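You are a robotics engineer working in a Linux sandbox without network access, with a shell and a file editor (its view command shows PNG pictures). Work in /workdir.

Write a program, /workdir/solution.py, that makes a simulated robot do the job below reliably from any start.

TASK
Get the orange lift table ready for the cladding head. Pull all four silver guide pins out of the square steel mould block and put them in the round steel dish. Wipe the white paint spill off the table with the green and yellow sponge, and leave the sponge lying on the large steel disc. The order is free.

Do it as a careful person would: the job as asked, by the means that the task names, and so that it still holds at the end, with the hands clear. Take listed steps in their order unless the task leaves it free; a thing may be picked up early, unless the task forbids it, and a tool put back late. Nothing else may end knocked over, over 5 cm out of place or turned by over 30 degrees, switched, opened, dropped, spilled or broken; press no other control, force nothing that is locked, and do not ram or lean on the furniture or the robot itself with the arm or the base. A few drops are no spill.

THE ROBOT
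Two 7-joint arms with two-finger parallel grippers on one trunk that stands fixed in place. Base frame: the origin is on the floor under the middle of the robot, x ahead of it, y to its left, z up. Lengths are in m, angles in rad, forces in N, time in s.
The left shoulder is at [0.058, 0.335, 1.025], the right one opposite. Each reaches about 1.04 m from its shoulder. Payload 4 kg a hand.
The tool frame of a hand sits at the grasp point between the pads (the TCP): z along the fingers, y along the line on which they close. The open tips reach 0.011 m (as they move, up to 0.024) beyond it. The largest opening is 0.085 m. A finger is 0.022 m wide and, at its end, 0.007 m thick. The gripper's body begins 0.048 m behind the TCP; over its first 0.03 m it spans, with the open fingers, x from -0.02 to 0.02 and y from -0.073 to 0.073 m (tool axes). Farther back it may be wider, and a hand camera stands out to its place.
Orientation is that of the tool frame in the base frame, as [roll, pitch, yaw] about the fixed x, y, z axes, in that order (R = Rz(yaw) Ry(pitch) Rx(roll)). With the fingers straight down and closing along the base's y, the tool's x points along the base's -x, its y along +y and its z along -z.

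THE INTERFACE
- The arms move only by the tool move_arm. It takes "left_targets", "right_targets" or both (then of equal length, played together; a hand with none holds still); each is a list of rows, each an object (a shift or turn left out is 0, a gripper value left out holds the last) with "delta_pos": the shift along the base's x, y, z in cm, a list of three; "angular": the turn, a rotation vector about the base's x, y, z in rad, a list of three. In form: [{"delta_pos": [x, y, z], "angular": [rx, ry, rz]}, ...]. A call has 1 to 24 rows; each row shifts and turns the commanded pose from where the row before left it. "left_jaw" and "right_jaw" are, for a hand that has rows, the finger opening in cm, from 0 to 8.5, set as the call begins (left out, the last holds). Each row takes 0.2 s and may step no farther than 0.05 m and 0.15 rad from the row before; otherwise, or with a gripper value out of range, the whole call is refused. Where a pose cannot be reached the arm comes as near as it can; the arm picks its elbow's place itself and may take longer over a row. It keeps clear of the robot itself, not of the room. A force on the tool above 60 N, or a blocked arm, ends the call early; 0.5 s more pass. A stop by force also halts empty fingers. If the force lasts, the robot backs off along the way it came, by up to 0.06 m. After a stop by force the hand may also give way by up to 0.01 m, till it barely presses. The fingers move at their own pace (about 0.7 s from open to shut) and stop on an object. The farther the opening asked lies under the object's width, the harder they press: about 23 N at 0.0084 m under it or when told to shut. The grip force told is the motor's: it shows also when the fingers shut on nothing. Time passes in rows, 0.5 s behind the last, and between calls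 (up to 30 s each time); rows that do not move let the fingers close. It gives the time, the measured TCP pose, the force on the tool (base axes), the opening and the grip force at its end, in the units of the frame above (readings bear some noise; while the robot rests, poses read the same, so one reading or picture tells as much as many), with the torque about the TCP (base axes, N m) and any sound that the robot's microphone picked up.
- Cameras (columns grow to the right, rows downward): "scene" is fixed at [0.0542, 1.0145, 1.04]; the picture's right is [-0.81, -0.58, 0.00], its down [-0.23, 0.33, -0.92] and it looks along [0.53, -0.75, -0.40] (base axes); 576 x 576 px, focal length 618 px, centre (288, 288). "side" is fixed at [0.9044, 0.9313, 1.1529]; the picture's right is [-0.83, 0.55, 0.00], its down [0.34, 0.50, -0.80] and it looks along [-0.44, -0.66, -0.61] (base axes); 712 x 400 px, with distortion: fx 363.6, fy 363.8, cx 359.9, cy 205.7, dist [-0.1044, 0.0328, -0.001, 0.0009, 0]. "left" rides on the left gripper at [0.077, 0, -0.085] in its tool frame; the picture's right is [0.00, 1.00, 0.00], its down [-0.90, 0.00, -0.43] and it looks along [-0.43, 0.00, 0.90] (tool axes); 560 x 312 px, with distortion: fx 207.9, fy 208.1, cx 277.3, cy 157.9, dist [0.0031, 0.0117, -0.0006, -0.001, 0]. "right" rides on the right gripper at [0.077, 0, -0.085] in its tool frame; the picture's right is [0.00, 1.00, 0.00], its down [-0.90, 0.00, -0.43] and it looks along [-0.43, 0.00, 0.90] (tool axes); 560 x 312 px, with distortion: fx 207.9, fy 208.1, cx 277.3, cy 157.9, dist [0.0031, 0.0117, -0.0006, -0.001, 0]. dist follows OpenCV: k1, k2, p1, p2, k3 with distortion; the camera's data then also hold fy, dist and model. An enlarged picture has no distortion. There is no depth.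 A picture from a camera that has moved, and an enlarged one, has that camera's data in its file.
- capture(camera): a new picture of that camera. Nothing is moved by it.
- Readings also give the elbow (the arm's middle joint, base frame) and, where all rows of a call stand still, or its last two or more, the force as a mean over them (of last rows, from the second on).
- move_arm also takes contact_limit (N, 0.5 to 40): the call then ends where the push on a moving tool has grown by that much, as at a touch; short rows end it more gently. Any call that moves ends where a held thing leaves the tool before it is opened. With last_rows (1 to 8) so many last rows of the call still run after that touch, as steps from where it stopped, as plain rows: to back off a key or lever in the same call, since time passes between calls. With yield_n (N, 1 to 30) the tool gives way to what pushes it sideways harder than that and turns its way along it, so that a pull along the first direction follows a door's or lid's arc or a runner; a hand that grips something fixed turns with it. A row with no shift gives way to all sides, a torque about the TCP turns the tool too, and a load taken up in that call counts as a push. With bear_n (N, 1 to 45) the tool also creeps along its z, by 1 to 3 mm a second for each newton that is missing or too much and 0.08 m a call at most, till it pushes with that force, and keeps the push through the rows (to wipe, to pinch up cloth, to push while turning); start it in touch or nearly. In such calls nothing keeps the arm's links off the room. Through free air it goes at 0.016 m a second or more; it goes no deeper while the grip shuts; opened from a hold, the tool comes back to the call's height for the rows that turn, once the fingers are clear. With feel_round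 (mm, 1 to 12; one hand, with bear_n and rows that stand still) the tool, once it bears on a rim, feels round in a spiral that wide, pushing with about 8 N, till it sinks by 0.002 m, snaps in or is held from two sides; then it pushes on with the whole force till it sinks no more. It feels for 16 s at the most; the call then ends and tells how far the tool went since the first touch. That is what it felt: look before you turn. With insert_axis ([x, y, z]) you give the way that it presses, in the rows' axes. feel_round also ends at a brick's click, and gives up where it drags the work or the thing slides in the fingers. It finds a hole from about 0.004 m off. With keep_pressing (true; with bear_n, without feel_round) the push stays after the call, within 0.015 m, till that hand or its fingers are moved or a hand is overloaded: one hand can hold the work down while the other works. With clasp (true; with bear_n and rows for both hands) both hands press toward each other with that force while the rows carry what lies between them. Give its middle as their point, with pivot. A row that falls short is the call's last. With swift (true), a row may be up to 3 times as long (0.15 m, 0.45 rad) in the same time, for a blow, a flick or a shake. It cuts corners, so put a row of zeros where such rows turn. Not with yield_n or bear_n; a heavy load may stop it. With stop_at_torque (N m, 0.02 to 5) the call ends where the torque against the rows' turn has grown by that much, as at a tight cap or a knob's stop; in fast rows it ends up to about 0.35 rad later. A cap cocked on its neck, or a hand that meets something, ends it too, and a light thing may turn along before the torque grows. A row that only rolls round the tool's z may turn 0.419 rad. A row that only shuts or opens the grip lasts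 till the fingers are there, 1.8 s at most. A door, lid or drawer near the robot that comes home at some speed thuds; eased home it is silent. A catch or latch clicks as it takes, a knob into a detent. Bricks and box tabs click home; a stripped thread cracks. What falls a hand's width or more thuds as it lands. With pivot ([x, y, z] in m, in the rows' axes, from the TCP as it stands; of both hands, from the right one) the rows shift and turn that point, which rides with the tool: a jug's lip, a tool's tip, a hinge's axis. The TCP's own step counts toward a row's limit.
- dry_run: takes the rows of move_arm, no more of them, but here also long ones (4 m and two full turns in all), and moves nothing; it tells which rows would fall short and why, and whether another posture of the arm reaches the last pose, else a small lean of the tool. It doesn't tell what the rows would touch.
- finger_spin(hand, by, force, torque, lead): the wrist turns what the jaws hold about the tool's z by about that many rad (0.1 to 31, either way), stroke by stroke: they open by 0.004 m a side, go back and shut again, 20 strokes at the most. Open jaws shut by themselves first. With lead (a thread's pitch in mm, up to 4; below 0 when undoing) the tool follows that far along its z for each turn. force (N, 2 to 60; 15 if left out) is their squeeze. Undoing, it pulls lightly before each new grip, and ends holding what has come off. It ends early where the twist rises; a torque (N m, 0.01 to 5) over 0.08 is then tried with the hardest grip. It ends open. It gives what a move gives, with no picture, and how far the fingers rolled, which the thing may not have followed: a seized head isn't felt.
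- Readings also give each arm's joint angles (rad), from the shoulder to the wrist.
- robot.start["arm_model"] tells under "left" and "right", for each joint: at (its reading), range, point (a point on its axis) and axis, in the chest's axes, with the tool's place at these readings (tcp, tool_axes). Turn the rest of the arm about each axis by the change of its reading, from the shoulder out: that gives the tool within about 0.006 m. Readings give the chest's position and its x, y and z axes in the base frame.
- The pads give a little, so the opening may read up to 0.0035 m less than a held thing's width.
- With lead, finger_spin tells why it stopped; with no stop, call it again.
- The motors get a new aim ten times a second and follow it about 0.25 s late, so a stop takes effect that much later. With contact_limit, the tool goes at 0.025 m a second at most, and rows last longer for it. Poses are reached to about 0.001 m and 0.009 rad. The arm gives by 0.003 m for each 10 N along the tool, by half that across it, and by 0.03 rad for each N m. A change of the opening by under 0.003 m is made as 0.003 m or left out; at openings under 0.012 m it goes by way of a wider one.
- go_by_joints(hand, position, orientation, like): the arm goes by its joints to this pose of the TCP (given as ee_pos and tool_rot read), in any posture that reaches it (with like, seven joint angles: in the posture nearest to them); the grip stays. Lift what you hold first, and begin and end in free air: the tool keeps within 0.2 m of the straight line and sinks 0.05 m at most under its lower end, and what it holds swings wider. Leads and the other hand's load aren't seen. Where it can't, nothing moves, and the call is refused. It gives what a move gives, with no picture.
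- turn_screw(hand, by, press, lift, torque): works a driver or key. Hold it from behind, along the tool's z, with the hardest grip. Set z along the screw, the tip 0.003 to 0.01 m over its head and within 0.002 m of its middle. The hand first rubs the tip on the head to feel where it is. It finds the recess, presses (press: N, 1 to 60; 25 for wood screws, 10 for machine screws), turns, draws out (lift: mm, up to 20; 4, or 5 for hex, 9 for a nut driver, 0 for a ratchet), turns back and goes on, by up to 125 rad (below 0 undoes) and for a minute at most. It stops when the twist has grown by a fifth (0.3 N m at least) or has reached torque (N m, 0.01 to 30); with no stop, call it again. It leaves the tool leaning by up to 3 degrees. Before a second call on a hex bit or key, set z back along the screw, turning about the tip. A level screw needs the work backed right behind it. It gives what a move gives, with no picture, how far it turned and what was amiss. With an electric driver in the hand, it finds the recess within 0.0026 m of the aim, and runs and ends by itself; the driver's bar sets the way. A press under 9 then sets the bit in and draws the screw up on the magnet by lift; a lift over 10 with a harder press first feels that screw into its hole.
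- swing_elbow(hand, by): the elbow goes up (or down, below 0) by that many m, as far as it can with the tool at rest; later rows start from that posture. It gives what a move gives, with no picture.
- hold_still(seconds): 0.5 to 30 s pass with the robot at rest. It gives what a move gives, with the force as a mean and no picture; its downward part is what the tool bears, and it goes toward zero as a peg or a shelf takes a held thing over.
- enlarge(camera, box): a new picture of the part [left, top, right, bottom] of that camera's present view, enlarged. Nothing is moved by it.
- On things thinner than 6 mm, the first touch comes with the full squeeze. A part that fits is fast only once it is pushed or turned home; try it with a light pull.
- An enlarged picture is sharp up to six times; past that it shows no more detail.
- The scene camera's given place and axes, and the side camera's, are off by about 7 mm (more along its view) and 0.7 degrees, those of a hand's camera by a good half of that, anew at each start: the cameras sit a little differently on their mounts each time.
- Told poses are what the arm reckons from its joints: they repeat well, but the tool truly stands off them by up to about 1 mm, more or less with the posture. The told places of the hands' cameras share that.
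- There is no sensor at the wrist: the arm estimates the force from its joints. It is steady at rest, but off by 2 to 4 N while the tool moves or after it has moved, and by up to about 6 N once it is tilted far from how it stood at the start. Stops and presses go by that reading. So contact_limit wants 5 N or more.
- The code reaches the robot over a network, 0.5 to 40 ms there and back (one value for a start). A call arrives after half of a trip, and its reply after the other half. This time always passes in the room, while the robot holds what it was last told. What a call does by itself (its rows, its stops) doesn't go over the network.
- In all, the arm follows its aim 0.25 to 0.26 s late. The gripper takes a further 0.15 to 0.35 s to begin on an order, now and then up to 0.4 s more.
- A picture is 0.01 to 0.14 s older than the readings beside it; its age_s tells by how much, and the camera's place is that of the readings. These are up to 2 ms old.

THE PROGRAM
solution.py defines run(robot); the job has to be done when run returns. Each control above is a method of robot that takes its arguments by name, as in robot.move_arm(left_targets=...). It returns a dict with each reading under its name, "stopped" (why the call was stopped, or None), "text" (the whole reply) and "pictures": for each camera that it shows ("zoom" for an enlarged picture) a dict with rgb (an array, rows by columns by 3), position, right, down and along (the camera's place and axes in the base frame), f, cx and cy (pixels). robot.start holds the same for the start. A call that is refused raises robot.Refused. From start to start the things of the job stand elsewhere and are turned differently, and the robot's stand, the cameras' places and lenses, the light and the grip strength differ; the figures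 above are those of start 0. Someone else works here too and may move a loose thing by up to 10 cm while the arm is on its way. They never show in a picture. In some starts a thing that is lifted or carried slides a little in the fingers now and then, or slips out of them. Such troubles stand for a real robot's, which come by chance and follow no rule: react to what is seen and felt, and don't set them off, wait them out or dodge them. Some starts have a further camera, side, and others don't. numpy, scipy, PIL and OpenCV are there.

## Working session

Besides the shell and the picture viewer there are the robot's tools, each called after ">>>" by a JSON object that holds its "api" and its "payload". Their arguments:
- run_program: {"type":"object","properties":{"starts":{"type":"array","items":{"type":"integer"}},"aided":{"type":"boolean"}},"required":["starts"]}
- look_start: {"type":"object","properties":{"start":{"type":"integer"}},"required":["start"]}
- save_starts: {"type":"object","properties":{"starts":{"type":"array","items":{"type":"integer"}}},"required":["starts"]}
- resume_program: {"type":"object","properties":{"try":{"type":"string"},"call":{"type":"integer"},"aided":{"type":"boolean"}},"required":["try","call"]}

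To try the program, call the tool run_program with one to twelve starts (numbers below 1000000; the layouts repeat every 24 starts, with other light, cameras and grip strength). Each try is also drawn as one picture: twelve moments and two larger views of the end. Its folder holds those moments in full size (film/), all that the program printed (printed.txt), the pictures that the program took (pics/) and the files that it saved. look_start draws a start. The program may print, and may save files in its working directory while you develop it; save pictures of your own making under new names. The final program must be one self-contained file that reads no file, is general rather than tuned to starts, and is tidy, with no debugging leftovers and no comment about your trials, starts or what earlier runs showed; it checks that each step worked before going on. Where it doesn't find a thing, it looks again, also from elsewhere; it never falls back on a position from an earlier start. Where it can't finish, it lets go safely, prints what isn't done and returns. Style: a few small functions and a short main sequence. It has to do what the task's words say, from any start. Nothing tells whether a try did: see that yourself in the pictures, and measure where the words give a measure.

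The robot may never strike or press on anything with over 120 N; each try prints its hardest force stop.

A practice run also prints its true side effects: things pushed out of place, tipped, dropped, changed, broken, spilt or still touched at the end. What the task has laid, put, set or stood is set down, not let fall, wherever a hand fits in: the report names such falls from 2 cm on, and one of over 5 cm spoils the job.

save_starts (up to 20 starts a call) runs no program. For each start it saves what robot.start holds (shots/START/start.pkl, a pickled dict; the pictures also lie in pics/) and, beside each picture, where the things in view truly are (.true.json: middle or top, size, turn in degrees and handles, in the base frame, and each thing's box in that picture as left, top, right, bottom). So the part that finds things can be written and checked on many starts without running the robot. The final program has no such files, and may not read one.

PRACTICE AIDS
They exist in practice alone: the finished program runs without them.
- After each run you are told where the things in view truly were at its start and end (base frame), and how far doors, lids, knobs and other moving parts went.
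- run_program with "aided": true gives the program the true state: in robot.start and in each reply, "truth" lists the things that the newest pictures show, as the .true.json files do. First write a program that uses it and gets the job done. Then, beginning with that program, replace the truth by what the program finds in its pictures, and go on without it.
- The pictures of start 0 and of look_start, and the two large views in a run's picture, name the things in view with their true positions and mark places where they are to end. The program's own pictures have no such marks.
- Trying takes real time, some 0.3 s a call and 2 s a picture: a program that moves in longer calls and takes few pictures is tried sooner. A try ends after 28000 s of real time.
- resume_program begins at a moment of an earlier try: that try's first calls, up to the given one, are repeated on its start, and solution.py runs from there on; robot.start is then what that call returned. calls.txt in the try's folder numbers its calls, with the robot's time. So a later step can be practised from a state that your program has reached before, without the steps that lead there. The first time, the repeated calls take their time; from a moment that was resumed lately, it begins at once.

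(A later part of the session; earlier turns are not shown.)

View /workdir/runs/007_start28/film.png

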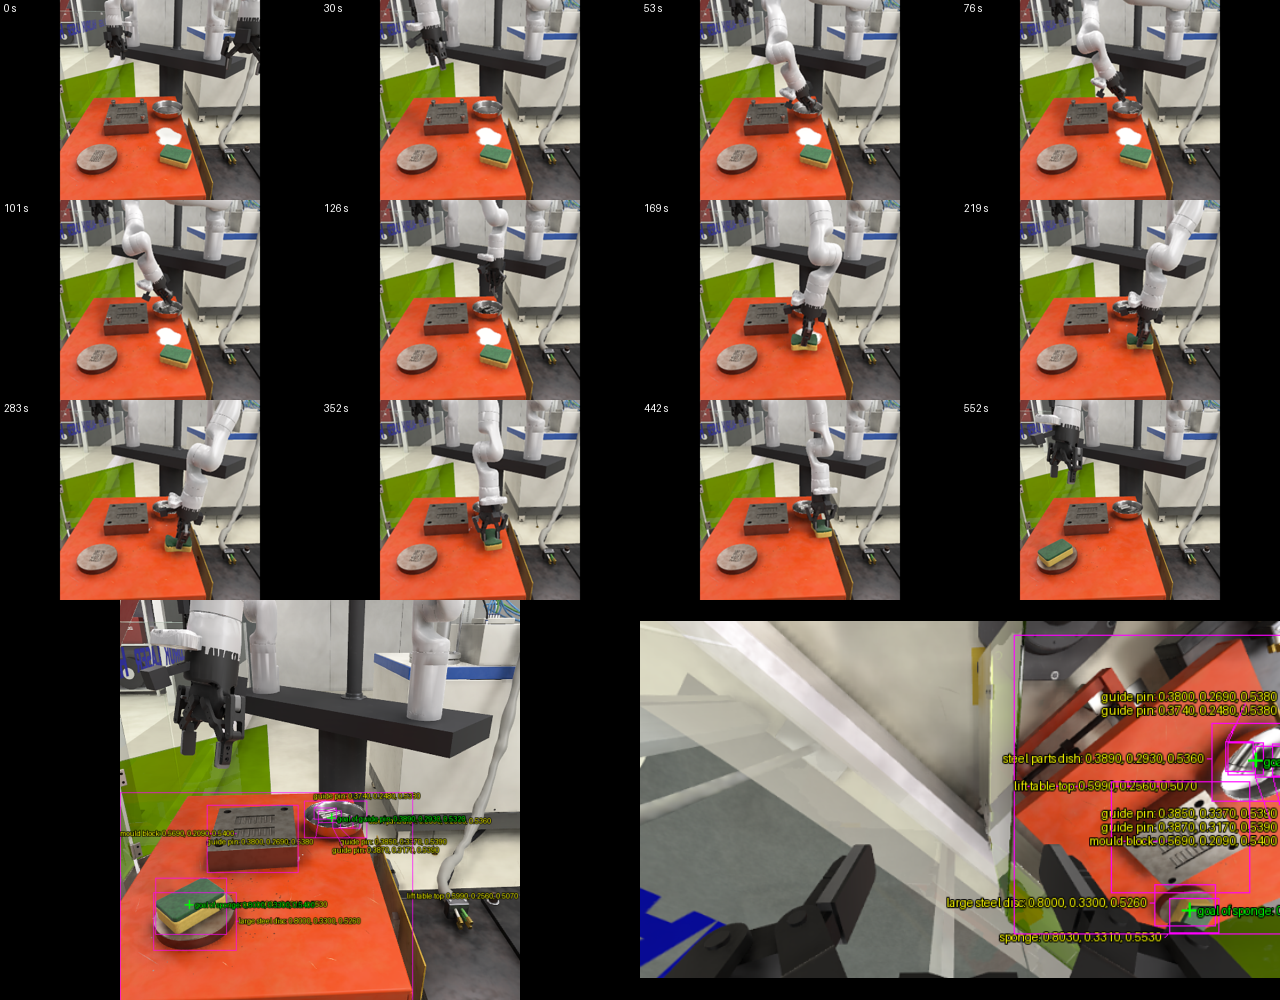

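```bash
cd /workdir && ls && ls dev runs && cat dev/main.py && cat dev/tail.py
```

```text
dev
pics
runs
shots
solution.py
start0
dev:
a.png
b.png
e1.py
e2.py
e3.py
e4.py
lib.py
m.py
m_left0.png
m_left1.png
m_right0.png
m_right1.png
m_scene0.png
m_scene1.png
main.py
mont.py
p1.py
p2.py
p3.py
show.py
summ.py
tail.py

runs:
003_start0
004_start0
005_start0
006_start24
006_start26
006_start27
006_start28
006_start32
006_start33
006_start34
006_start40
006_start44
006_start46
007_start28
"""Gets the lift table ready: guide pins into the dish, spill wiped, sponge on the disc.

The left arm does the work and finds everything with its own camera. An attitude of the
hand is (yaw, tilt, roll): yaw is the heading of its camera side, and tilt swings the
fingers from straight down toward that heading. Lengths are in m, angles in rad.
"""
from dataclasses import dataclass, replace
from itertools import product
from typing import Callable

import cv2
import numpy as np
from scipy.ndimage import map_coordinates
from scipy.optimize import minimize
from scipy.spatial import cKDTree
from scipy.spatial.transform import Rotation

UP = np.array([0.0, 0.0, 1.0])
SHOULDER = np.array([0.058, 0.335, 1.025])
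WRIST_TO_TCP = 0.31
CAMERA_PLACE = np.array([0.077, 0.0, -0.085])   # in the tool frame
CAMERA_PITCH = 0.445                            # between its axis and the tool's z
RIGHT_HAND_REST = np.array([0.33, -0.30, 0.92])
OPEN = 0.085
TRAVEL_HEIGHT = 0.125                           # of the TCP over the table
LOOK_DISTANCE = 0.33

PIN_LENGTH, PIN_INSET, PIN_TILT = 0.058, 0.022, 0.52
DISH_FLOOR = 0.014                              # over the table
SPONGE_JAW, WIPE_FORCE = 0.04, 8


class Trouble(Exception):
    """A step did not work."""


# ---------------------------------------------------------------- the things and their looks

def redness(rgb):
    return (rgb[..., 0] - rgb[..., 1]) / (rgb[..., 0] + 5)


def steel(rgb):
    return np.clip((0.48 - redness(rgb)) / 0.16, 0, 1)


def orange(rgb):
    return 1 - steel(rgb)


def green(rgb):
    r, g, b = np.moveaxis(rgb, -1, 0)
    return np.clip(((g - r) / (g + 5) - 0.1) / 0.15, 0, 1) * np.clip((b / (g + 5) - 0.2) / 0.1, 0, 1)


def brightness(rgb):
    return np.log(rgb[..., 1] + 15)


def edge(d):
    return -d * np.exp(-d * d)


def dark_line(d):
    return (2 * d * d - 1) * np.exp(-d * d)


@dataclass
class Thing:
    """A prism whose top is a rounded rectangle; `pos` is the middle of that top."""
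    name: str
    half: tuple
    corner: float
    height: float
    colour: Callable = steel
    profile: Callable = edge      # how the colour runs across the outline
    grain: float = 0.003          # the detail at which the outline is sought
    least: float = 0.35           # the contrast at which it counts as seen
    pos: np.ndarray = None
    yaw: float = 0.0

    def distance(self, xy):
        """Signed distance of points from the outline, seen from above."""
        q = np.abs(turned(xy - self.pos[:2], -self.yaw)) - self.half + self.corner
        return np.linalg.norm(np.maximum(q, 0), axis=-1) + np.minimum(q.max(-1), 0) - self.corner

    def gap(self, points):
        return np.maximum(self.distance(points[..., :2]), points[..., 2] - self.pos[2])


TABLE = Thing("table", (0.36, 0.25), 0.005, 0.0, orange, grain=0.008)
BLOCK = Thing("mould block", (0.1, 0.09), 0.002, 0.05, least=0.5)
DISH = Thing("dish", (0.075, 0.075), 0.075, 0.042)
DISC = Thing("disc", (0.066, 0.066), 0.066, 0.022)
SPONGE = Thing("sponge", (0.045, 0.03), 0.008, 0.032, green, least=0.5)
PIN_HEAD = Thing("pin", (0.01, 0.01), 0.01, 0.078, brightness, dark_line, 0.0004, 0.1)


def turned(xy, yaw):
    c, s = np.cos(yaw), np.sin(yaw)
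    return np.asarray(xy) @ np.array([[c, s], [-s, c]])


def at_height(xy, z):
    return np.concatenate([xy, np.full(np.shape(xy)[:-1] + (1,), z)], axis=-1)


def heading(offset):
    return np.arctan2(offset[..., 1], offset[..., 0])


def grid(radius, step):
    line = np.arange(-int(radius / step), int(radius / step) + 1) * step
    return np.stack(np.meshgrid(line, line), -1)


def sample(picture, layer, points):
    """A layer of the picture where these points show; NaN outside the picture."""
    ray = points - picture["position"]
    scale = picture["f"] / np.maximum(ray @ picture["along"], 1e-3)
    pixel = [picture["cy"] + scale * (ray @ picture["down"]) - 0.5,
             picture["cx"] + scale * (ray @ picture["right"]) - 0.5]
    return map_coordinates(layer, pixel, order=1, cval=np.nan)


def outline_kernel(thing, yaw):
    """Weights round a thing's middle that give the contrast across its outline."""
    xy = grid(np.hypot(*thing.half) + 4 * thing.grain, thing.grain)
    weight = thing.profile(replace(thing, pos=np.zeros(3), yaw=yaw).distance(xy) / (1.7 * thing.grain))
    weight[np.abs(weight) < 0.02] = 0
    return xy, weight / np.where(weight > 0, weight[weight > 0].sum(), -weight[weight < 0].sum())


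def match(picture, thing, centre, radius, heights, allowed=None):
    """The thing where its outline fits the picture best, or None if it fits nowhere.

    Given several heights, it also tells the height from the size that the thing shows."""
    blur = 0.5 * thing.grain * picture["f"] / np.linalg.norm(picture["position"] - [*centre[:2], heights[0]])
    layer = cv2.GaussianBlur(thing.colour(picture["rgb"].astype("f4")), (0, 0), blur)
    xy = centre[:2] + grid(radius + np.hypot(*thing.half), thing.grain)
    barred = np.linalg.norm(xy - centre[:2], axis=-1) > radius
    if allowed:
        barred |= ~allowed(xy)
    yaws = [0.0] if thing.corner == thing.half[0] else np.arange(0, np.pi, 0.07)
    kernels = [outline_kernel(thing, yaw)[1].astype("f4") for yaw in yaws]
    best, guess = -np.inf, None
    for z in heights:
        view = np.nan_to_num(sample(picture, layer, at_height(xy, z)), nan=layer.mean())
        for yaw, kernel in zip(yaws, kernels):
            score = np.where(barred, -1, cv2.filter2D(view, -1, kernel, borderType=cv2.BORDER_REPLICATE))
            if score.max() > best:
                best, guess = score.max(), np.array([*xy.reshape(-1, 2)[score.argmax()], z, yaw])

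    offsets, weight = outline_kernel(thing, 0.0)
    offsets, weight = offsets[weight != 0], weight[weight != 0]
    steps = thing.grain * np.array([1, 1, 3 * (len(heights) > 1), (len(yaws) > 1) / thing.half[0]])

    def misfit(change):
        x, y, z, yaw = guess + steps * change
        seen = sample(picture, layer, at_height(turned(offsets, yaw) + [x, y], z))
        return -weight @ np.nan_to_num(seen, nan=layer.mean())

    fit = minimize(misfit, np.zeros(4), method="Nelder-Mead",
                   options=dict(initial_simplex=np.eye(5, 4), xatol=0.02, fatol=1e-4))
    pose = guess + steps * fit.x
    TRACE('match', thing.name, pose, -fit.fun, best)
    return replace(thing, pos=pose[:3], yaw=pose[3]) if min(best + 0.1, -fit.fun) > thing.least else None


# ---------------------------------------------------------------- the hand

def rotation(att):
    yaw, tilt, roll = np.moveaxis(np.asarray(att, float), -1, 0)
    return Rotation.from_euler("xyz", np.stack([np.pi + roll, -tilt, yaw], -1))


def in_reach(pos, att):
    wrist = pos - WRIST_TO_TCP * rotation(att).apply(UP) - SHOULDER
    return ((np.linalg.norm(wrist, axis=-1) < 0.722) & (np.linalg.norm(wrist[..., :2], axis=-1) > 0.27)
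            & (np.abs(att[0] - heading(wrist)) < 2.1))


def hand_points(opening):
    """Points all over the fingers, knuckles, body and camera, in the tool frame."""
    y = opening / 2
    boxes = [(-0.011, 0.011, y, y + 0.007, 0.0, 0.023), (-0.011, 0.011, y, y + 0.013, -0.012, 0.012),
             (-0.02, 0.02, y, y + 0.032, -0.04, -0.016), (-0.02, 0.02, 0.0, 0.073, -0.08, -0.048),
             (-0.055, -0.033, 0.0, 0.016, -0.124, -0.083), (0.065, 0.095, 0.0, 0.014, -0.115, -0.082),
             (-0.036, 0.08, 0.0, 0.04, -0.16, -0.125)]
    side = np.array([p for b in boxes for p in product(np.linspace(*b[:2], 3), np.linspace(*b[2:4], 3), b[4:])])
    return np.vstack([side, side * [1, -1, 1]])


class Hand:
    """The left hand and its camera."""

    def __init__(self, robot):
        self.robot, self.reading = robot, robot.start
        self.lens = robot.start["pictures"]["left"]
        self.mount_error = np.zeros(3)
        self.opening = OPEN

    @property
    def pos(self):
        return np.array(self.reading["left_ee_pos"])

    @property
    def att(self):
        """The yaw is counted on as the wrist is wound, so that no turn runs into its stop."""
        roll, pitch, yaw = self.reading["left_tool_rot"]
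        joints = self.reading["left_joint angles"]
        wound = -joints[0] - joints[6]
        return np.array([wound + (yaw - wound + np.pi) % (2 * np.pi) - np.pi, -pitch, roll % (2 * np.pi) - np.pi])

    @property
    def holding(self):
        return self.reading["left_gripper_force"] > 2 and self.reading["left_width"] > max(self.opening + 0.001, 0.01)

    def follow(self, points, att=None, **options):
        """Goes through the points, one a row. Returns why it was stopped, or None."""
        shifts = np.diff([self.pos, *points], axis=0) * 100
        turns = rotation(np.linspace(self.att, self.att if att is None else att, len(points) + 1))
        turns = (turns[1:] * turns[:-1].inv()).as_rotvec()
        rows = [dict(delta_pos=s.tolist(), angular=t.tolist()) for s, t in zip(shifts, turns)]
        for first in range(0, len(rows), 24):
            self.reading = self.robot.move_arm(left_targets=rows[first:first + 24], **options)
            if self.reading["stopped"]:
                break
        return self.reading["stopped"]

    def go(self, pos, att=None, pace=0.035, **options):
        """A straight move. Returns why it was stopped, or None."""
        turn = 0 if att is None else np.abs(att - self.att).sum()
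        rows = int(max(np.linalg.norm(pos - self.pos) / pace, turn / 0.13)) + 1
        return self.follow(np.linspace(self.pos, pos, rows + 1)[1:], att, **options)

    def reach(self, pos, att=None, **options):
        """A straight move that has to arrive."""
        stopped = self.go(pos, att, **options)
        if stopped or np.linalg.norm(self.pos - pos) > 0.01:
            raise Trouble(stopped or "the hand did not arrive")

    def jaw(self, opening):
        self.opening = opening
        self.reading = self.robot.move_arm(left_targets=[{}, {}], left_jaw=opening * 100)

    def picture(self, sight, spread):
        """An enlarged picture round the line `sight` rad above the camera's axis."""
        rows, columns = self.lens["rgb"].shape[:2]
        f, cx, cy = self.lens["f"], self.lens["cx"], self.lens["cy"]
        wide = f * np.tan(spread) / np.cos(sight)
        box = [cx - wide, cy - f * np.tan(sight + spread), cx + wide, cy - f * np.tan(sight - spread)]
        box = np.clip(box, 0, [columns, rows, columns, rows]).astype(int).tolist()
        picture = dict(self.robot.enlarge(camera="left", box=box)["pictures"]["zoom"])
        picture["position"] = picture["position"] + rotation(self.att).apply(self.mount_error)
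        return picture


# ---------------------------------------------------------------- the work place

class Cell:
    """The table and what stands on it, as last seen, and the hand's ways about it."""

    def __init__(self, robot):
        self.hand = Hand(robot)
        self.table = self.block = None
        self.loose = {}      # by name
        self.holes = []      # pins not yet seen to be out of the block

    @property
    def level(self):
        return self.table.pos[2]

    def things(self, but=None):
        return [t for t in [self.block, *self.loose.values(), *self.holes] if t and t.name != but]

    def clearance(self, pos, att, points, but=None):
        """How far these points of the tool frame would be from the nearest thing."""
        points = np.asarray(pos)[..., None, :] + rotation(att).apply(points)
        return np.min([thing.gap(points).min(-1) for thing in self.things(but)], axis=0)

    def choose(self, poses, opening, but=None):
        """The first pose that is in reach and leaves the hand room, else the roomiest."""
        poses = [pose for pose in poses if in_reach(*pose)]
        room = [min(self.clearance(*pose, hand_points(opening), but), 0.006) for pose in poses]
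        if not poses or max(room) < -0.002:
            raise Trouble("there is no way to get the hand there")
        return poses[int(np.argmax(room))]

    def travel(self, pos, att):
        """Goes to the pose, or to travel height over it, passing above all things."""
        safe = self.level + TRAVEL_HEIGHT if self.table else self.hand.pos[2]
        if self.hand.pos[2] < safe - 0.01:
            self.hand.reach(at_height(self.hand.pos[:2], safe))
        self.hand.reach(at_height(pos[:2], max(pos[2], safe)), np.asarray(att, float))

    def look(self, target, radius, distance=LOOK_DISTANCE, sight=0.21, turn=0.0, slant=0.0):
        """A picture of a place, from as nearly above it (or that slant) as the arm reaches."""
        lean = CAMERA_PITCH - sight
        line = CAMERA_PLACE + distance * np.array([-np.sin(lean), 0, np.cos(lean)])
        for more in sorted(np.arange(-0.7, 0.71, 0.05), key=abs):
            att = np.array([heading(target - SHOULDER) + turn, lean + slant + more, 0])
            pos = target - rotation(att).apply(line)
            if in_reach(pos, att):
                self.travel(pos, att)
                return self.hand.picture(sight, np.arctan(radius / distance))
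        raise Trouble("the camera cannot be brought there")

    def free_for(self, thing):
        """Tells where the thing can be: over the table and not within another steel thing."""
        others = [] if thing.colour is green else [t for t in self.things(thing.name) if t.colour is steel]
        return lambda xy: np.all([self.table.distance(xy) < 0] + [t.distance(xy) > 0.03 for t in others], axis=0)

    def spot(self, thing, picture, centre, radius):
        rests = [self.loose.get(DISC.name)] if thing.colour is green else []
        found = match(picture, thing, centre, radius, [self.level + thing.height], self.free_for(thing))
        support = self.support(found.pos, thing.name) if found else self.level
        if support > self.level:
            found = match(picture, thing, found.pos, 0.04, [support + thing.height]) or found
        return found

    def support(self, pos, but=None):
        """The height of what lies under a place."""
        tops = [self.level + DISH_FLOOR if t.name == DISH.name else t.pos[2]
                for t in self.things(but) if t.distance(pos[:2]) < 0]
        return max(tops, default=self.level)

    def survey(self, *wanted):
        """Seeks things over the whole table, from one side after another."""
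        wanted = list(wanted)
        across = (self.table.yaw - heading(self.table.pos - SHOULDER)) % np.pi - np.pi / 2
        along = turned([self.table.half[0] / 2, 0], self.table.yaw)
        for shift, turn in (0, across), (1, across), (-1, across), (0, 0.0):
            picture = self.look(self.table.pos + [*(shift * along), 0], 0.45, 0.6, turn=turn)
            for thing in list(wanted):
                self.loose.pop(thing.name, None)
                found = self.spot(thing, picture, self.table.pos, 0.45)
                if found:
                    self.loose[thing.name] = found
                    wanted.remove(thing)
            if not wanted:
                return
        raise Trouble(f"the {wanted[0].name} was not found")

    def find(self, thing, **view):
        """Looks closely at a loose thing, and follows it up if it has been moved."""
        for _ in range(5):
            if thing.name not in self.loose:
                self.survey(thing)
            known = self.loose.pop(thing.name)
            found = self.spot(thing, self.look(known.pos, 0.15, **view), known.pos, 0.13)
            if found:
                self.loose[thing.name] = found
                if np.linalg.norm(found.pos - known.pos) < 0.03:
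                    return found
        raise Trouble(f"the {thing.name} could not be seen clearly")

    def find_table(self):
        """Looks down in front of the shoulder, and from there to either side."""
        for side in 0.0, -0.25, 0.25:
            place = SHOULDER + [0.5, side, -0.5]
            picture = self.look(place, 0.6, 0.6)
            self.table = match(picture, TABLE, place, 0.35, place[2] + np.arange(-0.2, 0.21, 0.025))
            if self.table:
                heights = self.level + BLOCK.height + np.arange(-0.04, 0.041, 0.02)
                self.block = match(picture, BLOCK, self.table.pos, 0.35, heights, self.free_for(BLOCK))
            if self.block:
                return
        raise Trouble("the table with the mould block was not found")

    def calibrate(self):
        """Views of the block from several sides give its true place and the camera's offset."""
        terms, places = [], []
        for turn, slant in (0, 0), (1.5, -0.35), (0, 0.4), (-1.5, -0.35), (0, -0.35):
            picture = self.look(self.block.pos, 0.16, turn=turn, slant=slant)
            seen = match(picture, BLOCK, self.block.pos, 0.05, self.block.pos[2] + np.arange(-0.02, 0.021, 0.01))
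            if seen:
                self.block = seen
                terms.append(np.hstack([np.eye(3), -rotation(self.hand.att).as_matrix()]))
                places.append(seen.pos)
        if len(places) < 4:
            raise Trouble("the mould block could not be measured")
        solution = np.linalg.lstsq(np.vstack(terms), np.hstack(places), rcond=None)[0]
        TRACE('calib', solution, np.vstack(terms) @ solution - np.hstack(places))
        self.block.pos, self.hand.mount_error = solution[:3], solution[3:]
        self.table.pos[2] = self.block.pos[2] - BLOCK.height
        for signs in product((1, -1), repeat=2):
            xy = self.block.pos[:2] + turned(np.subtract(BLOCK.half, PIN_INSET) * signs, self.block.yaw)
            self.holes.append(replace(PIN_HEAD, pos=at_height(xy, self.level + PIN_HEAD.height)))

    def grip(self, pos, att, opening, squeeze):
        """Comes down on a thing with open fingers and takes hold of it."""
        self.hand.jaw(opening)
        self.travel(pos + 0.04 * UP, att)
        self.hand.reach(pos, att, pace=0.005, contact_limit=12)
        self.hand.jaw(squeeze)
        if not self.hand.holding:
            raise Trouble("the fingers closed on nothing")

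    def lift(self):
        self.hand.reach(self.hand.pos + 0.04 * UP, pace=0.005, contact_limit=30)
        if not self.hand.holding:
            raise Trouble("the thing slipped out of the fingers")

    def lower(self, z):
        """Goes down to that height, or until a touch that a second try confirms."""
        for _ in range(4):
            before = self.hand.pos
            stopped = self.hand.go(at_height(before[:2], z), pace=0.004, contact_limit=6)
            if not stopped or before[2] - self.hand.pos[2] < 0.002:
                break
        if not self.hand.holding:
            raise Trouble("the thing slipped out of the fingers")

    def let_go(self, opening=OPEN):
        self.hand.jaw(opening)
        self.hand.go(at_height(self.hand.pos[:2], max(self.hand.pos[2], self.level + TRAVEL_HEIGHT)), pace=0.02)


# ---------------------------------------------------------------- the pins

HEAD_IN_HAND = np.array([0.002, 0.0, 0.009])    # the middle of a held pin's head, in the tool frame


def see_pin(cell, hole):
    """The head of the pin that stands in this hole, or None if the hole is empty."""
    for turn in 0.0, 0.8:
        picture = cell.look(hole.pos, 0.04, turn=turn)
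        head = match(picture, PIN_HEAD, hole.pos, 0.012, [hole.pos[2]])
        if head:
            light = sample(picture, brightness(picture["rgb"].astype("f4")), at_height(head.pos[:2] + grid(0.014, 0.001), head.pos[2]))
            TRACE('pin light', np.median(light[10:19, 10:19]) - np.median(light))
            return head if np.median(light[10:19, 10:19]) - np.median(light) > -0.4 else None
    return None


def pull_pin(cell, head):
    """Takes the pin with the hand tilted, so that it can be laid down by tilting back."""
    yaws = heading(head.pos - SHOULDER) + np.array([0, 0.4, -0.4, 0.8, -0.8, 1.2, -1.2])
    atts = [np.array([yaw, PIN_TILT, 0]) for yaw in yaws]
    cell.grip(*cell.choose([(head.pos - 0.005 * UP - rotation(a).apply(HEAD_IN_HAND), a) for a in atts], 0.05,
                           but=PIN_HEAD.name), 0.05, 0.0)
    cell.lift()


def lay_pin(cell, lane):
    """Lays the held pin in the dish, shaft end first, beside those already there."""
    dish = cell.find(DISH, distance=0.18)
    yaws = heading(dish.pos - SHOULDER) + np.array([0, -0.3, 0.3, -0.6, 0.6, -0.9, 0.9, -1.2, 1.2, -1.5, 1.5])
    floor = cell.level + DISH_FLOOR
    poses = []
    for yaw in yaws:
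        att = np.array([yaw, -PIN_TILT, 0])
        head = at_height(dish.pos[:2] + turned([0.012, lane], yaw), floor + 0.033)
        poses.append((head - rotation(att).apply(HEAD_IN_HAND), att))
    pos, att = cell.choose(poses, 0.03, but=DISH.name)
    cell.travel(pos, att)
    cell.hand.reach(pos + 0.03 * UP, att, pace=0.015)
    cell.lower(pos[2])
    cell.let_go(0.03)


def clear_pins(cell):
    lanes = [0.031, -0.031, 0.011, -0.011]
    while cell.holes:
        cell.holes.sort(key=lambda hole: np.linalg.norm(hole.pos - cell.loose[DISH.name].pos))
        head = see_pin(cell, cell.holes[0])
        if head:
            pull_pin(cell, head)
            cell.holes.pop(0)
            lay_pin(cell, lanes.pop(0))
            cell.hand.jaw(OPEN)
            cell.find(DISH)
        else:
            cell.holes.pop(0)


# ---------------------------------------------------------------- the spill and the sponge

def see_paint(cell, centre, radius, **view):
    """The places on the bare table that are whiter than the table."""
    picture = cell.look(centre, radius, **view)
    xy = centre[:2] + grid(radius, 0.002)
    rgb = picture["rgb"].astype("f4")
    blue = sample(picture, cv2.GaussianBlur(rgb[..., 2] / (rgb[..., 0] + 5), (0, 0), 1), at_height(xy, cell.level))
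    bare = np.isfinite(blue) & (cell.table.distance(xy) < -0.015)
    toward = (picture["position"][:2] - xy) / (picture["position"][2] - cell.level)
    for thing, part in product(cell.things(), (0, 0.5, 1)):
        bare &= thing.distance(xy + toward * part * (thing.pos[2] - cell.level)) > 0.008
    paint = bare & (blue > np.percentile(blue[bare], 30) + 0.12) & (sample(picture, rgb[..., 0], at_height(xy, cell.level)) > 110)
    paint = cv2.morphologyEx(paint.astype("u1"), cv2.MORPH_OPEN, np.ones((2, 2)))
    count, labels, stats, _ = cv2.connectedComponentsWithStats(paint)
    TRACE('paint', sorted(stats[1:, 4])[::-1][:8])
    return [xy[labels == k] for k in range(1, count) if stats[k, 4] >= 6]


def sponge_grips(sponge, tilt):
    """Ways to take the sponge across its width, those nearest to that tilt first."""
    atts = [np.array(a) for a in product(sponge.yaw + np.pi * np.arange(-2, 2), np.arange(-0.3, 0.81, 0.1), (0, 0.12, -0.12, 0.24, -0.24))]
    atts.sort(key=lambda a: abs(a[1] - tilt) + 3 * (a[1] < tilt - 0.05) + 20 * abs(a[2]) + 0.01 * abs(a[0]))
    return [(sponge.pos + 0.001 * UP - 0.002 * rotation(a).apply(UP), a) for a in atts]


def tilt_to_reach(place):
    for tilt in np.arange(0, 0.81, 0.1):
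        if in_reach(place, [heading(place - SHOULDER), tilt, 0]):
            break
    return tilt


def take_sponge(cell):
    """Takes the sponge with the hand tilted as far as it will need to reach the disc."""
    tilt = tilt_to_reach(cell.find(DISC).pos + 0.03 * UP)
    sponge = cell.find(SPONGE)
    pos, att = cell.choose(sponge_grips(sponge, tilt), OPEN, but=SPONGE.name)
    cell.grip(pos, att, OPEN, SPONGE_JAW)
    del cell.loose[SPONGE.name]
    cell.lift()
    return att[1]


def plan_wipe(cell, paint, tilt):
    """An inward spiral over the paint that keeps the sponge and the hand off all things."""
    centre = (paint.min(0) + paint.max(0)) / 2
    angles = np.arange(0, 2 * np.pi, 0.2)
    ways = np.stack([np.cos(angles), np.sin(angles)], -1)
    rim = ways * np.maximum(((paint - centre) @ ways.T).max(0) - 0.008, 0.02)[:, None]
    turns = int(np.linalg.norm(rim, axis=1).max() / 0.02) + 1
    shrink = np.clip(np.linspace(1 + 1 / turns, 0.2, (turns + 1) * len(rim)), 0, 1)
    spiral = centre + np.tile(rim, (turns + 1, 1)) * shrink[:, None]
    places = at_height(centre + grid(np.abs(rim).max() + 0.05, 0.005).reshape(-1, 2), cell.level + 0.027)
    sole = at_height(grid(0.045, 0.015)[1:-1].reshape(-1, 2), -0.025)
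    plans = []
    for yaw in heading(places[0] - SHOULDER) + np.arange(-1.6, 1.61, 0.2):
        att = np.array([yaw, tilt, 0])
        load = rotation(att).inv().apply(rotation([yaw, 0, 0]).apply(sole * [1, 1, -1]))
        free = places[(cell.clearance(places, att, np.vstack([hand_points(SPONGE_JAW), load])) > 0.006)
                      & (cell.table.distance(places[:, :2]) < -0.015) & in_reach(places, att)]
        if len(free):
            detour, nearest = cKDTree(free[:, :2]).query(spiral)
            plans.append((np.mean(detour ** 2), np.where(detour[:, None] < 0.004, spiral, free[nearest, :2]), att))
    if not plans:
        raise Trouble("there is no room to wipe")
    TRACE('wipe plan', [round(p[0] ** 0.5, 4) for p in plans])
    return min(plans, key=lambda plan: plan[0])[1:]


def wipe(cell, paint, tilt):
    path, att = plan_wipe(cell, paint, tilt)
    path = np.vstack([path, path[::-1], path])
    run = np.concatenate([[0], np.cumsum(np.linalg.norm(np.diff(path, axis=0), axis=1))])
    path = np.stack([np.interp(np.arange(0, run[-1], 0.01), run, path[:, k]) for k in (0, 1)], -1)
    cell.travel(at_height(path[0], cell.level), att)
    cell.hand.reach(at_height(path[0], cell.level + 0.055), att, pace=0.02)
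    cell.lower(cell.level + 0.02)
    for first in range(0, len(path), 24):
        stopped = cell.hand.follow(at_height(path[first:first + 24], cell.hand.pos[2]), att,
                                   bear_n=WIPE_FORCE, insert_axis=[0, 0, -1])
        if stopped or not cell.hand.holding:
            raise Trouble(stopped or "the sponge slipped out of the fingers")
    cell.lift()


def put_sponge(cell, tilt):
    disc = cell.find(DISC, distance=0.24, sight=0.38)
    pos = disc.pos + 0.032 * UP
    yaws = heading(pos - SHOULDER) + np.array([0, 0.3, -0.3, 0.6, -0.6, 0.9, -0.9])
    pos, att = cell.choose([(pos, np.array([yaw, tilt, 0])) for yaw in yaws], OPEN, but=DISC.name)
    cell.travel(pos, att)
    cell.hand.reach(pos + 0.025 * UP, att, pace=0.02)
    cell.lower(pos[2] - 0.012)
    cell.let_go()
    cell.loose[SPONGE.name] = replace(SPONGE, pos=pos)


def clear_spill(cell):
    patches = see_paint(cell, cell.table.pos, 0.45, distance=0.6)
    centre = at_height(max(patches, key=len).mean(0), cell.level)
    for _ in range(3):
        patches = see_paint(cell, centre, 0.13)
        if not patches:
            return
        tilt = take_sponge(cell)
        wipe(cell, np.vstack(patches), tilt)
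        put_sponge(cell, tilt)
        cell.find(SPONGE)


def park_right_hand(robot):
    shift = (RIGHT_HAND_REST - robot.start["right_ee_pos"]) * 100
    robot.move_arm(right_targets=[dict(delta_pos=(shift / 16).tolist())] * 16)


def run(robot):
    cell = Cell(robot)
    park_right_hand(robot)
    cell.find_table()
    cell.calibrate()
    cell.survey(DISH, DISC, SPONGE)
    clear_pins(cell)
    clear_spill(cell)

# ---- dev tail
import time as _time
np.set_printoptions(precision=4, suppress=True, linewidth=200)
_LOG = open('trace.txt', 'w')
def TRACE(*a):
    print(*[round(float(x), 3) if isinstance(x, (float, np.floating)) else x for x in a], file=_LOG, flush=True)
class _Spy:
    def __init__(s, r): s._r = r; s.start = r.start; s.Refused = r.Refused; s.n = 0
    def __getattr__(s, name):
        f = getattr(s._r, name)
        def g(**k):
            r = f(**k); s.n += 1
            if name == 'move_arm':
                import inspect
                st = [x.function for x in inspect.stack()[1:8] if x.function not in ('follow', 'go', 'reach', 'run', '_run', '<module>')][:3]
                o = {a: b for a, b in k.items() if 'targets' not in a and a != 'insert_axis'}
                TRACE(f'#{s.n}', r['time_s'], '<'.join(st), len(k.get('left_targets', [])), o or '', r['left_ee_pos'], r['left_tool_rot'], 'F', r['left_force'], 'w', r['left_width'], r['left_gripper_force'], r['stopped'] or '', r.get('sound', ''))
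                extra = [l for l in r['text'].split('\n') if not l.startswith(('left_', 'right_', 'chest', 'time_s', 'left joints', 'right joints')) and l != r['stopped']]
                if extra: TRACE('   TEXT', extra)
            else: TRACE(f'#{s.n}', name, k)
            return r
        return g
_run = run
def run(robot):
    _run(_Spy(robot))
```

```bash
cd /workdir && ls runs/007_start28 runs/007_start28/pics | head -80 && cat runs/007_start28/printed.txt && grep -n -E "paint|match|calib|pin light|wipe plan" runs/007_start28/trace.txt; cat dev/m.py dev/show.py dev/summ.py
```

```text
runs/007_start28:
calls.txt
film
film.png
pics
printed.txt
solution.py
trace.txt

runs/007_start28/pics:
000_left.json
000_left.png
000_right.json
000_right.png
000_scene.json
000_scene.png
000_side.json
000_side.png
005_zoom.json
005_zoom.png
008_zoom.json
008_zoom.png
010_zoom.json
010_zoom.png
013_zoom.json
013_zoom.png
015_zoom.json
015_zoom.png
018_zoom.json
018_zoom.png
020_zoom.json
020_zoom.png
022_zoom.json
022_zoom.png
032_zoom.json
032_zoom.png
042_zoom.json
042_zoom.png
044_zoom.json
044_zoom.png
053_zoom.json
053_zoom.png
063_zoom.json
063_zoom.png
065_zoom.json
065_zoom.png
074_zoom.json
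074_zoom.png
085_zoom.json
085_zoom.png
088_zoom.json
088_zoom.png
097_zoom.json
097_zoom.png
107_zoom.json
107_zoom.png
110_zoom.json
110_zoom.png
112_zoom.json
112_zoom.png
114_zoom.json
114_zoom.png
116_zoom.json
116_zoom.png
167_zoom.json
167_zoom.png
176_zoom.json
176_zoom.png
179_zoom.json
179_zoom.png
181_zoom.json
181_zoom.png
183_zoom.json
183_zoom.png
231_zoom.json
231_zoom.png
240_zoom.json
240_zoom.png
242_zoom.json
242_zoom.png
5:match table [0.5998 0.2536 0.4829 0.779 ] 0.649 0.568
6:match mould block [0.57   0.2094 0.5561 0.8275] 0.915 0.876
7:#5 14.4 travel<look<calibrate 8  [0.5155, 0.2222, 0.7852] [3.136, -0.234, -0.234] F [-0.1, -0.2, 0.6] w 0.085 0.0  
9:match mould block [0.5711 0.2079 0.5525 0.8301] 0.925 0.832
10:#7 18.2 travel<look<calibrate 15  [0.5811, 0.2348, 0.7872] [-3.136, 0.113, 1.262] F [-0.9, 2.9, -1.7] w 0.085 0.0  
12:match mould block [0.5706 0.2059 0.5522 0.8303] 0.906 0.854
13:#9 22.5 travel<look<calibrate 17  [0.4637, 0.2326, 0.762] [-3.14, -0.489, -0.25] F [-2.0, 0.1, -1.4] w 0.085 0.1  
15:match mould block [0.5739 0.2068 0.5535 0.8315] 0.926 0.882
16:#11 26.9 travel<look<calibrate 17  [0.5692, 0.1801, 0.7869] [-3.139, 0.12, -1.745] F [-0.4, 2.3, -1.8] w 0.085 0.1  
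18:match mould block [0.5695 0.2139 0.5539 0.8286] 0.877 0.808
19:#13 30.1 travel<look<calibrate 12  [0.5953, 0.2076, 0.7882] [3.14, 0.114, -0.23] F [0.4, 0.5, 0.9] w 0.085 0.0  
21:match mould block [0.5661 0.2086 0.5537 0.83  ] 0.872 0.843
22:calib [ 0.5703  0.2097  0.5664  0.0022 -0.0017 -0.0135] [-0.0003 -0.0001  0.0002  0.0001 -0.0002  0.001   0.0002  0.0002 -0.0001 -0.0002 -0.0001 -0.0007  0.0002  0.0003 -0.0005]
25:match dish [0.3914 0.2932 0.5584 0.    ] 0.501 0.495
26:match disc [0.7967 0.3276 0.5384 0.    ] 0.89 0.859
27:match sponge [0.6214 0.5207 0.5484 1.891 ] 0.847 0.794
30:match pin [0.4679 0.1967 0.5944 0.    ] 0.314 0.296
31:pin light 0.041
39:match dish [0.39   0.2933 0.5584 0.    ] 0.646 0.627
48:match dish [0.3907 0.2936 0.5584 0.    ] 0.693 0.685
51:match pin [0.5715 0.3136 0.5944 0.    ] 0.428 0.426
52:pin light 0.036
60:match dish [0.3904 0.2936 0.5584 0.    ] 0.645 0.644
69:match dish [0.3908 0.2931 0.5584 0.    ] 0.692 0.688
72:match pin [0.5694 0.1067 0.5944 0.    ] 0.357 0.354
73:pin light 0.001
81:match dish [0.3894 0.2934 0.5584 0.    ] 0.646 0.624
91:match dish [0.3905 0.2931 0.5584 0.    ] 0.692 0.679
94:match pin [0.6733 0.2228 0.5944 0.    ] 0.378 0.344
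95:pin light 0.017
103:match dish [0.3891 0.2933 0.5584 0.    ] 0.644 0.62
113:match dish [0.3904 0.2936 0.5584 0.    ] 0.702 0.681
114:#87 141.2 travel<look<see_paint 9  [0.545, 0.2621, 1.0159] [3.142, -0.232, -0.152] F [-1.2, 0.9, -1.8] w 0.085 0.0  
116:paint [np.int32(6886), np.int32(34), np.int32(29), np.int32(16), np.int32(16), np.int32(11), np.int32(10), np.int32(10)]
117:#89 143.9 travel<look<see_paint 9  [0.4713, 0.4035, 0.7453] [3.135, -0.239, 0.168] F [1.1, 0.8, -0.4] w 0.085 0.0  
119:paint [np.int32(2533), np.int32(12)]
122:match disc [0.8006 0.3312 0.5384 0.    ] 0.904 0.887
125:match sponge [0.6219 0.5251 0.5484 1.9   ] 0.936 0.862
131:wipe plan [np.float64(0.0057), np.float64(0.0041), np.float64(0.0042), np.float64(0.004), np.float64(0.004), np.float64(0.0041), np.float64(0.0043), np.float64(0.0045), np.float64(0.0043), np.float64(0.0045), np.float64(0.0048), np.float64(0.0048), np.float64(0.0046), np.float64(0.0045), np.float64(0.0047), np.float64(0.0047), np.float64(0.0044)]
166:match disc [0.8    0.3317 0.5384 0.    ] 0.648 0.641
176:match sponge [ 0.8125  0.3335  0.5484 -0.0054] 0.581 0.579
177:match sponge [0.8081 0.3326 0.5704 0.0027] 0.896 0.865
178:#143 315.6 travel<look<see_paint 9  [0.471, 0.4035, 0.7452] [3.138, -0.239, 0.168] F [-1.1, 1.7, 0.8] w 0.085 0.0  
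180:paint [np.int32(12), np.int32(8)]
183:match disc [0.8035 0.3313 0.5384 0.    ] 0.901 0.897
184:match disc [0.7916 0.338  0.5924 0.    ] 0.276 0.276
187:match sponge [0.8079 0.333  0.5484 0.0154] 0.631 0.63
188:match sponge [0.8055 0.333  0.5704 0.0004] 0.926 0.922
194:wipe plan [np.float64(0.0074), np.float64(0.0056), np.float64(0.0057), np.float64(0.0058), np.float64(0.0058), np.float64(0.0058), np.float64(0.0061), np.float64(0.0062), np.float64(0.006), np.float64(0.0059), np.float64(0.0058), np.float64(0.0054), np.float64(0.0051), np.float64(0.0051), np.float64(0.0056), np.float64(0.0059), np.float64(0.0059)]
231:match disc [0.801  0.3308 0.5384 0.    ] 0.667 0.662
241:match sponge [ 0.8136  0.3315  0.5484 -0.0048] 0.588 0.585
242:match sponge [ 0.8084  0.3326  0.5704 -0.0181] 0.895 0.866
243:#199 489.3 travel<look<see_paint 9  [0.4706, 0.4038, 0.746] [3.138, -0.241, 0.164] F [0.2, 1.3, 0.6] w 0.085 0.0  
245:paint [np.int32(14)]
248:match disc [0.8021 0.3321 0.5384 0.    ] 0.901 0.86
249:match disc [0.7903 0.3381 0.5924 0.    ] 0.276 0.275
252:match sponge [ 0.8131  0.3311  0.5484 -0.0061] 0.579 0.572
253:match sponge [ 0.809   0.3324  0.5704 -0.0119] 0.89 0.849
259:wipe plan [np.float64(0.0048), np.float64(0.0048), np.float64(0.0048), np.float64(0.0048), np.float64(0.0048), np.float64(0.0048), np.float64(0.0048), np.float64(0.0048), np.float64(0.0048), np.float64(0.0048), np.float64(0.0048), np.float64(0.0048), np.float64(0.0048), np.float64(0.0048), np.float64(0.0048), np.float64(0.0048), np.float64(0.0048)]
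275:match disc [0.8006 0.3319 0.5384 0.    ] 0.704 0.696
286:match sponge [ 0.8097  0.3324  0.5484 -0.004 ] 0.586 0.586
287:match sponge [ 0.8055  0.3318  0.5704 -0.003 ] 0.901 0.878
import sys,cv2,numpy as np
# usage: m.py out ncol scale files...
out,nc,sc=sys.argv[1],int(sys.argv[2]),float(sys.argv[3])
ims=[]
for f in sys.argv[4:]:
    a=cv2.imread(f); a=cv2.resize(a,None,fx=sc,fy=sc,interpolation=cv2.INTER_AREA if sc<1 else cv2.INTER_CUBIC)
    p=f.split('/'); cv2.putText(a,(p[1][-8:]+' ' if p[0]=='runs' else '')+p[-1][:-4],(3,14),0,0.45,(255,0,255),1); ims.append(a)
rows=[]
for i in range(0,len(ims),nc):
    r=ims[i:i+nc]; h=max(a.shape[0] for a in r)
    rows.append(np.hstack([np.pad(a,((0,h-a.shape[0]),(0,0),(0,0))) for a in r]))
w=max(r.shape[1] for r in rows)
cv2.imwrite(out,np.vstack([np.pad(r,((0,0),(0,w-r.shape[1]),(0,0))) for r in rows]))
import pickle,glob,sys,cv2,numpy as np
def load(pat='runs/006_*'):
    return {int(d.split('start')[1]):pickle.load(open(d+'/data.pkl','rb')) for d in sorted(glob.glob(pat))}
def grid(ims,nc,out,sc=1):
    ims=[cv2.resize(np.ascontiguousarray(a),None,fx=sc,fy=sc,interpolation=cv2.INTER_AREA) for a in ims]
    ims=[a if a.ndim==3 else np.dstack([a]*3) for a in ims]
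    h=max(a.shape[0] for a in ims);w=max(a.shape[1] for a in ims)
    ims=[np.pad(a,((0,h-a.shape[0]),(0,w-a.shape[1]),(0,0))) for a in ims]
    while len(ims)%nc: ims.append(ims[0]*0)
    cv2.imwrite(out,np.vstack([np.hstack(ims[i:i+nc]) for i in range(0,len(ims),nc)])[:,:,::-1])
if __name__=='__main__':
    D=load()
    grid([o['pic']['rgb'] for o in D[33][0]],4,'dev/a.png',0.7)
    grid([o['pic']['rgb'][:,124:436] for s in D for o in D[s][0] if o['tag'].startswith('pin')],12,'dev/b.png',0.4)
import pickle,json,glob,numpy as np
for i in range(24):
    s=pickle.load(open(f'shots/{i}/start.pkl','rb'))
    T={}
    for f in glob.glob(f'shots/{i}/pics/*.true.json'):
        for t in json.load(open(f))['things']:
            T[(t['name'],tuple(t['centre']))]=t
    print('==',i,'L',s['left_ee_pos'],s['left_tool_rot'],'R',s['right_ee_pos'],s['right_tool_rot'],'chest',s['chest position'],list(s['pictures']), s['pictures']['scene']['position'])
    for k in sorted(T):
        t=T[k]
        print('   ',t['name'],t['centre'],t.get('size'),t.get('yaw'),t.get('foot_top_z'),t.get('corners',''),t.get('top_z',''))
```

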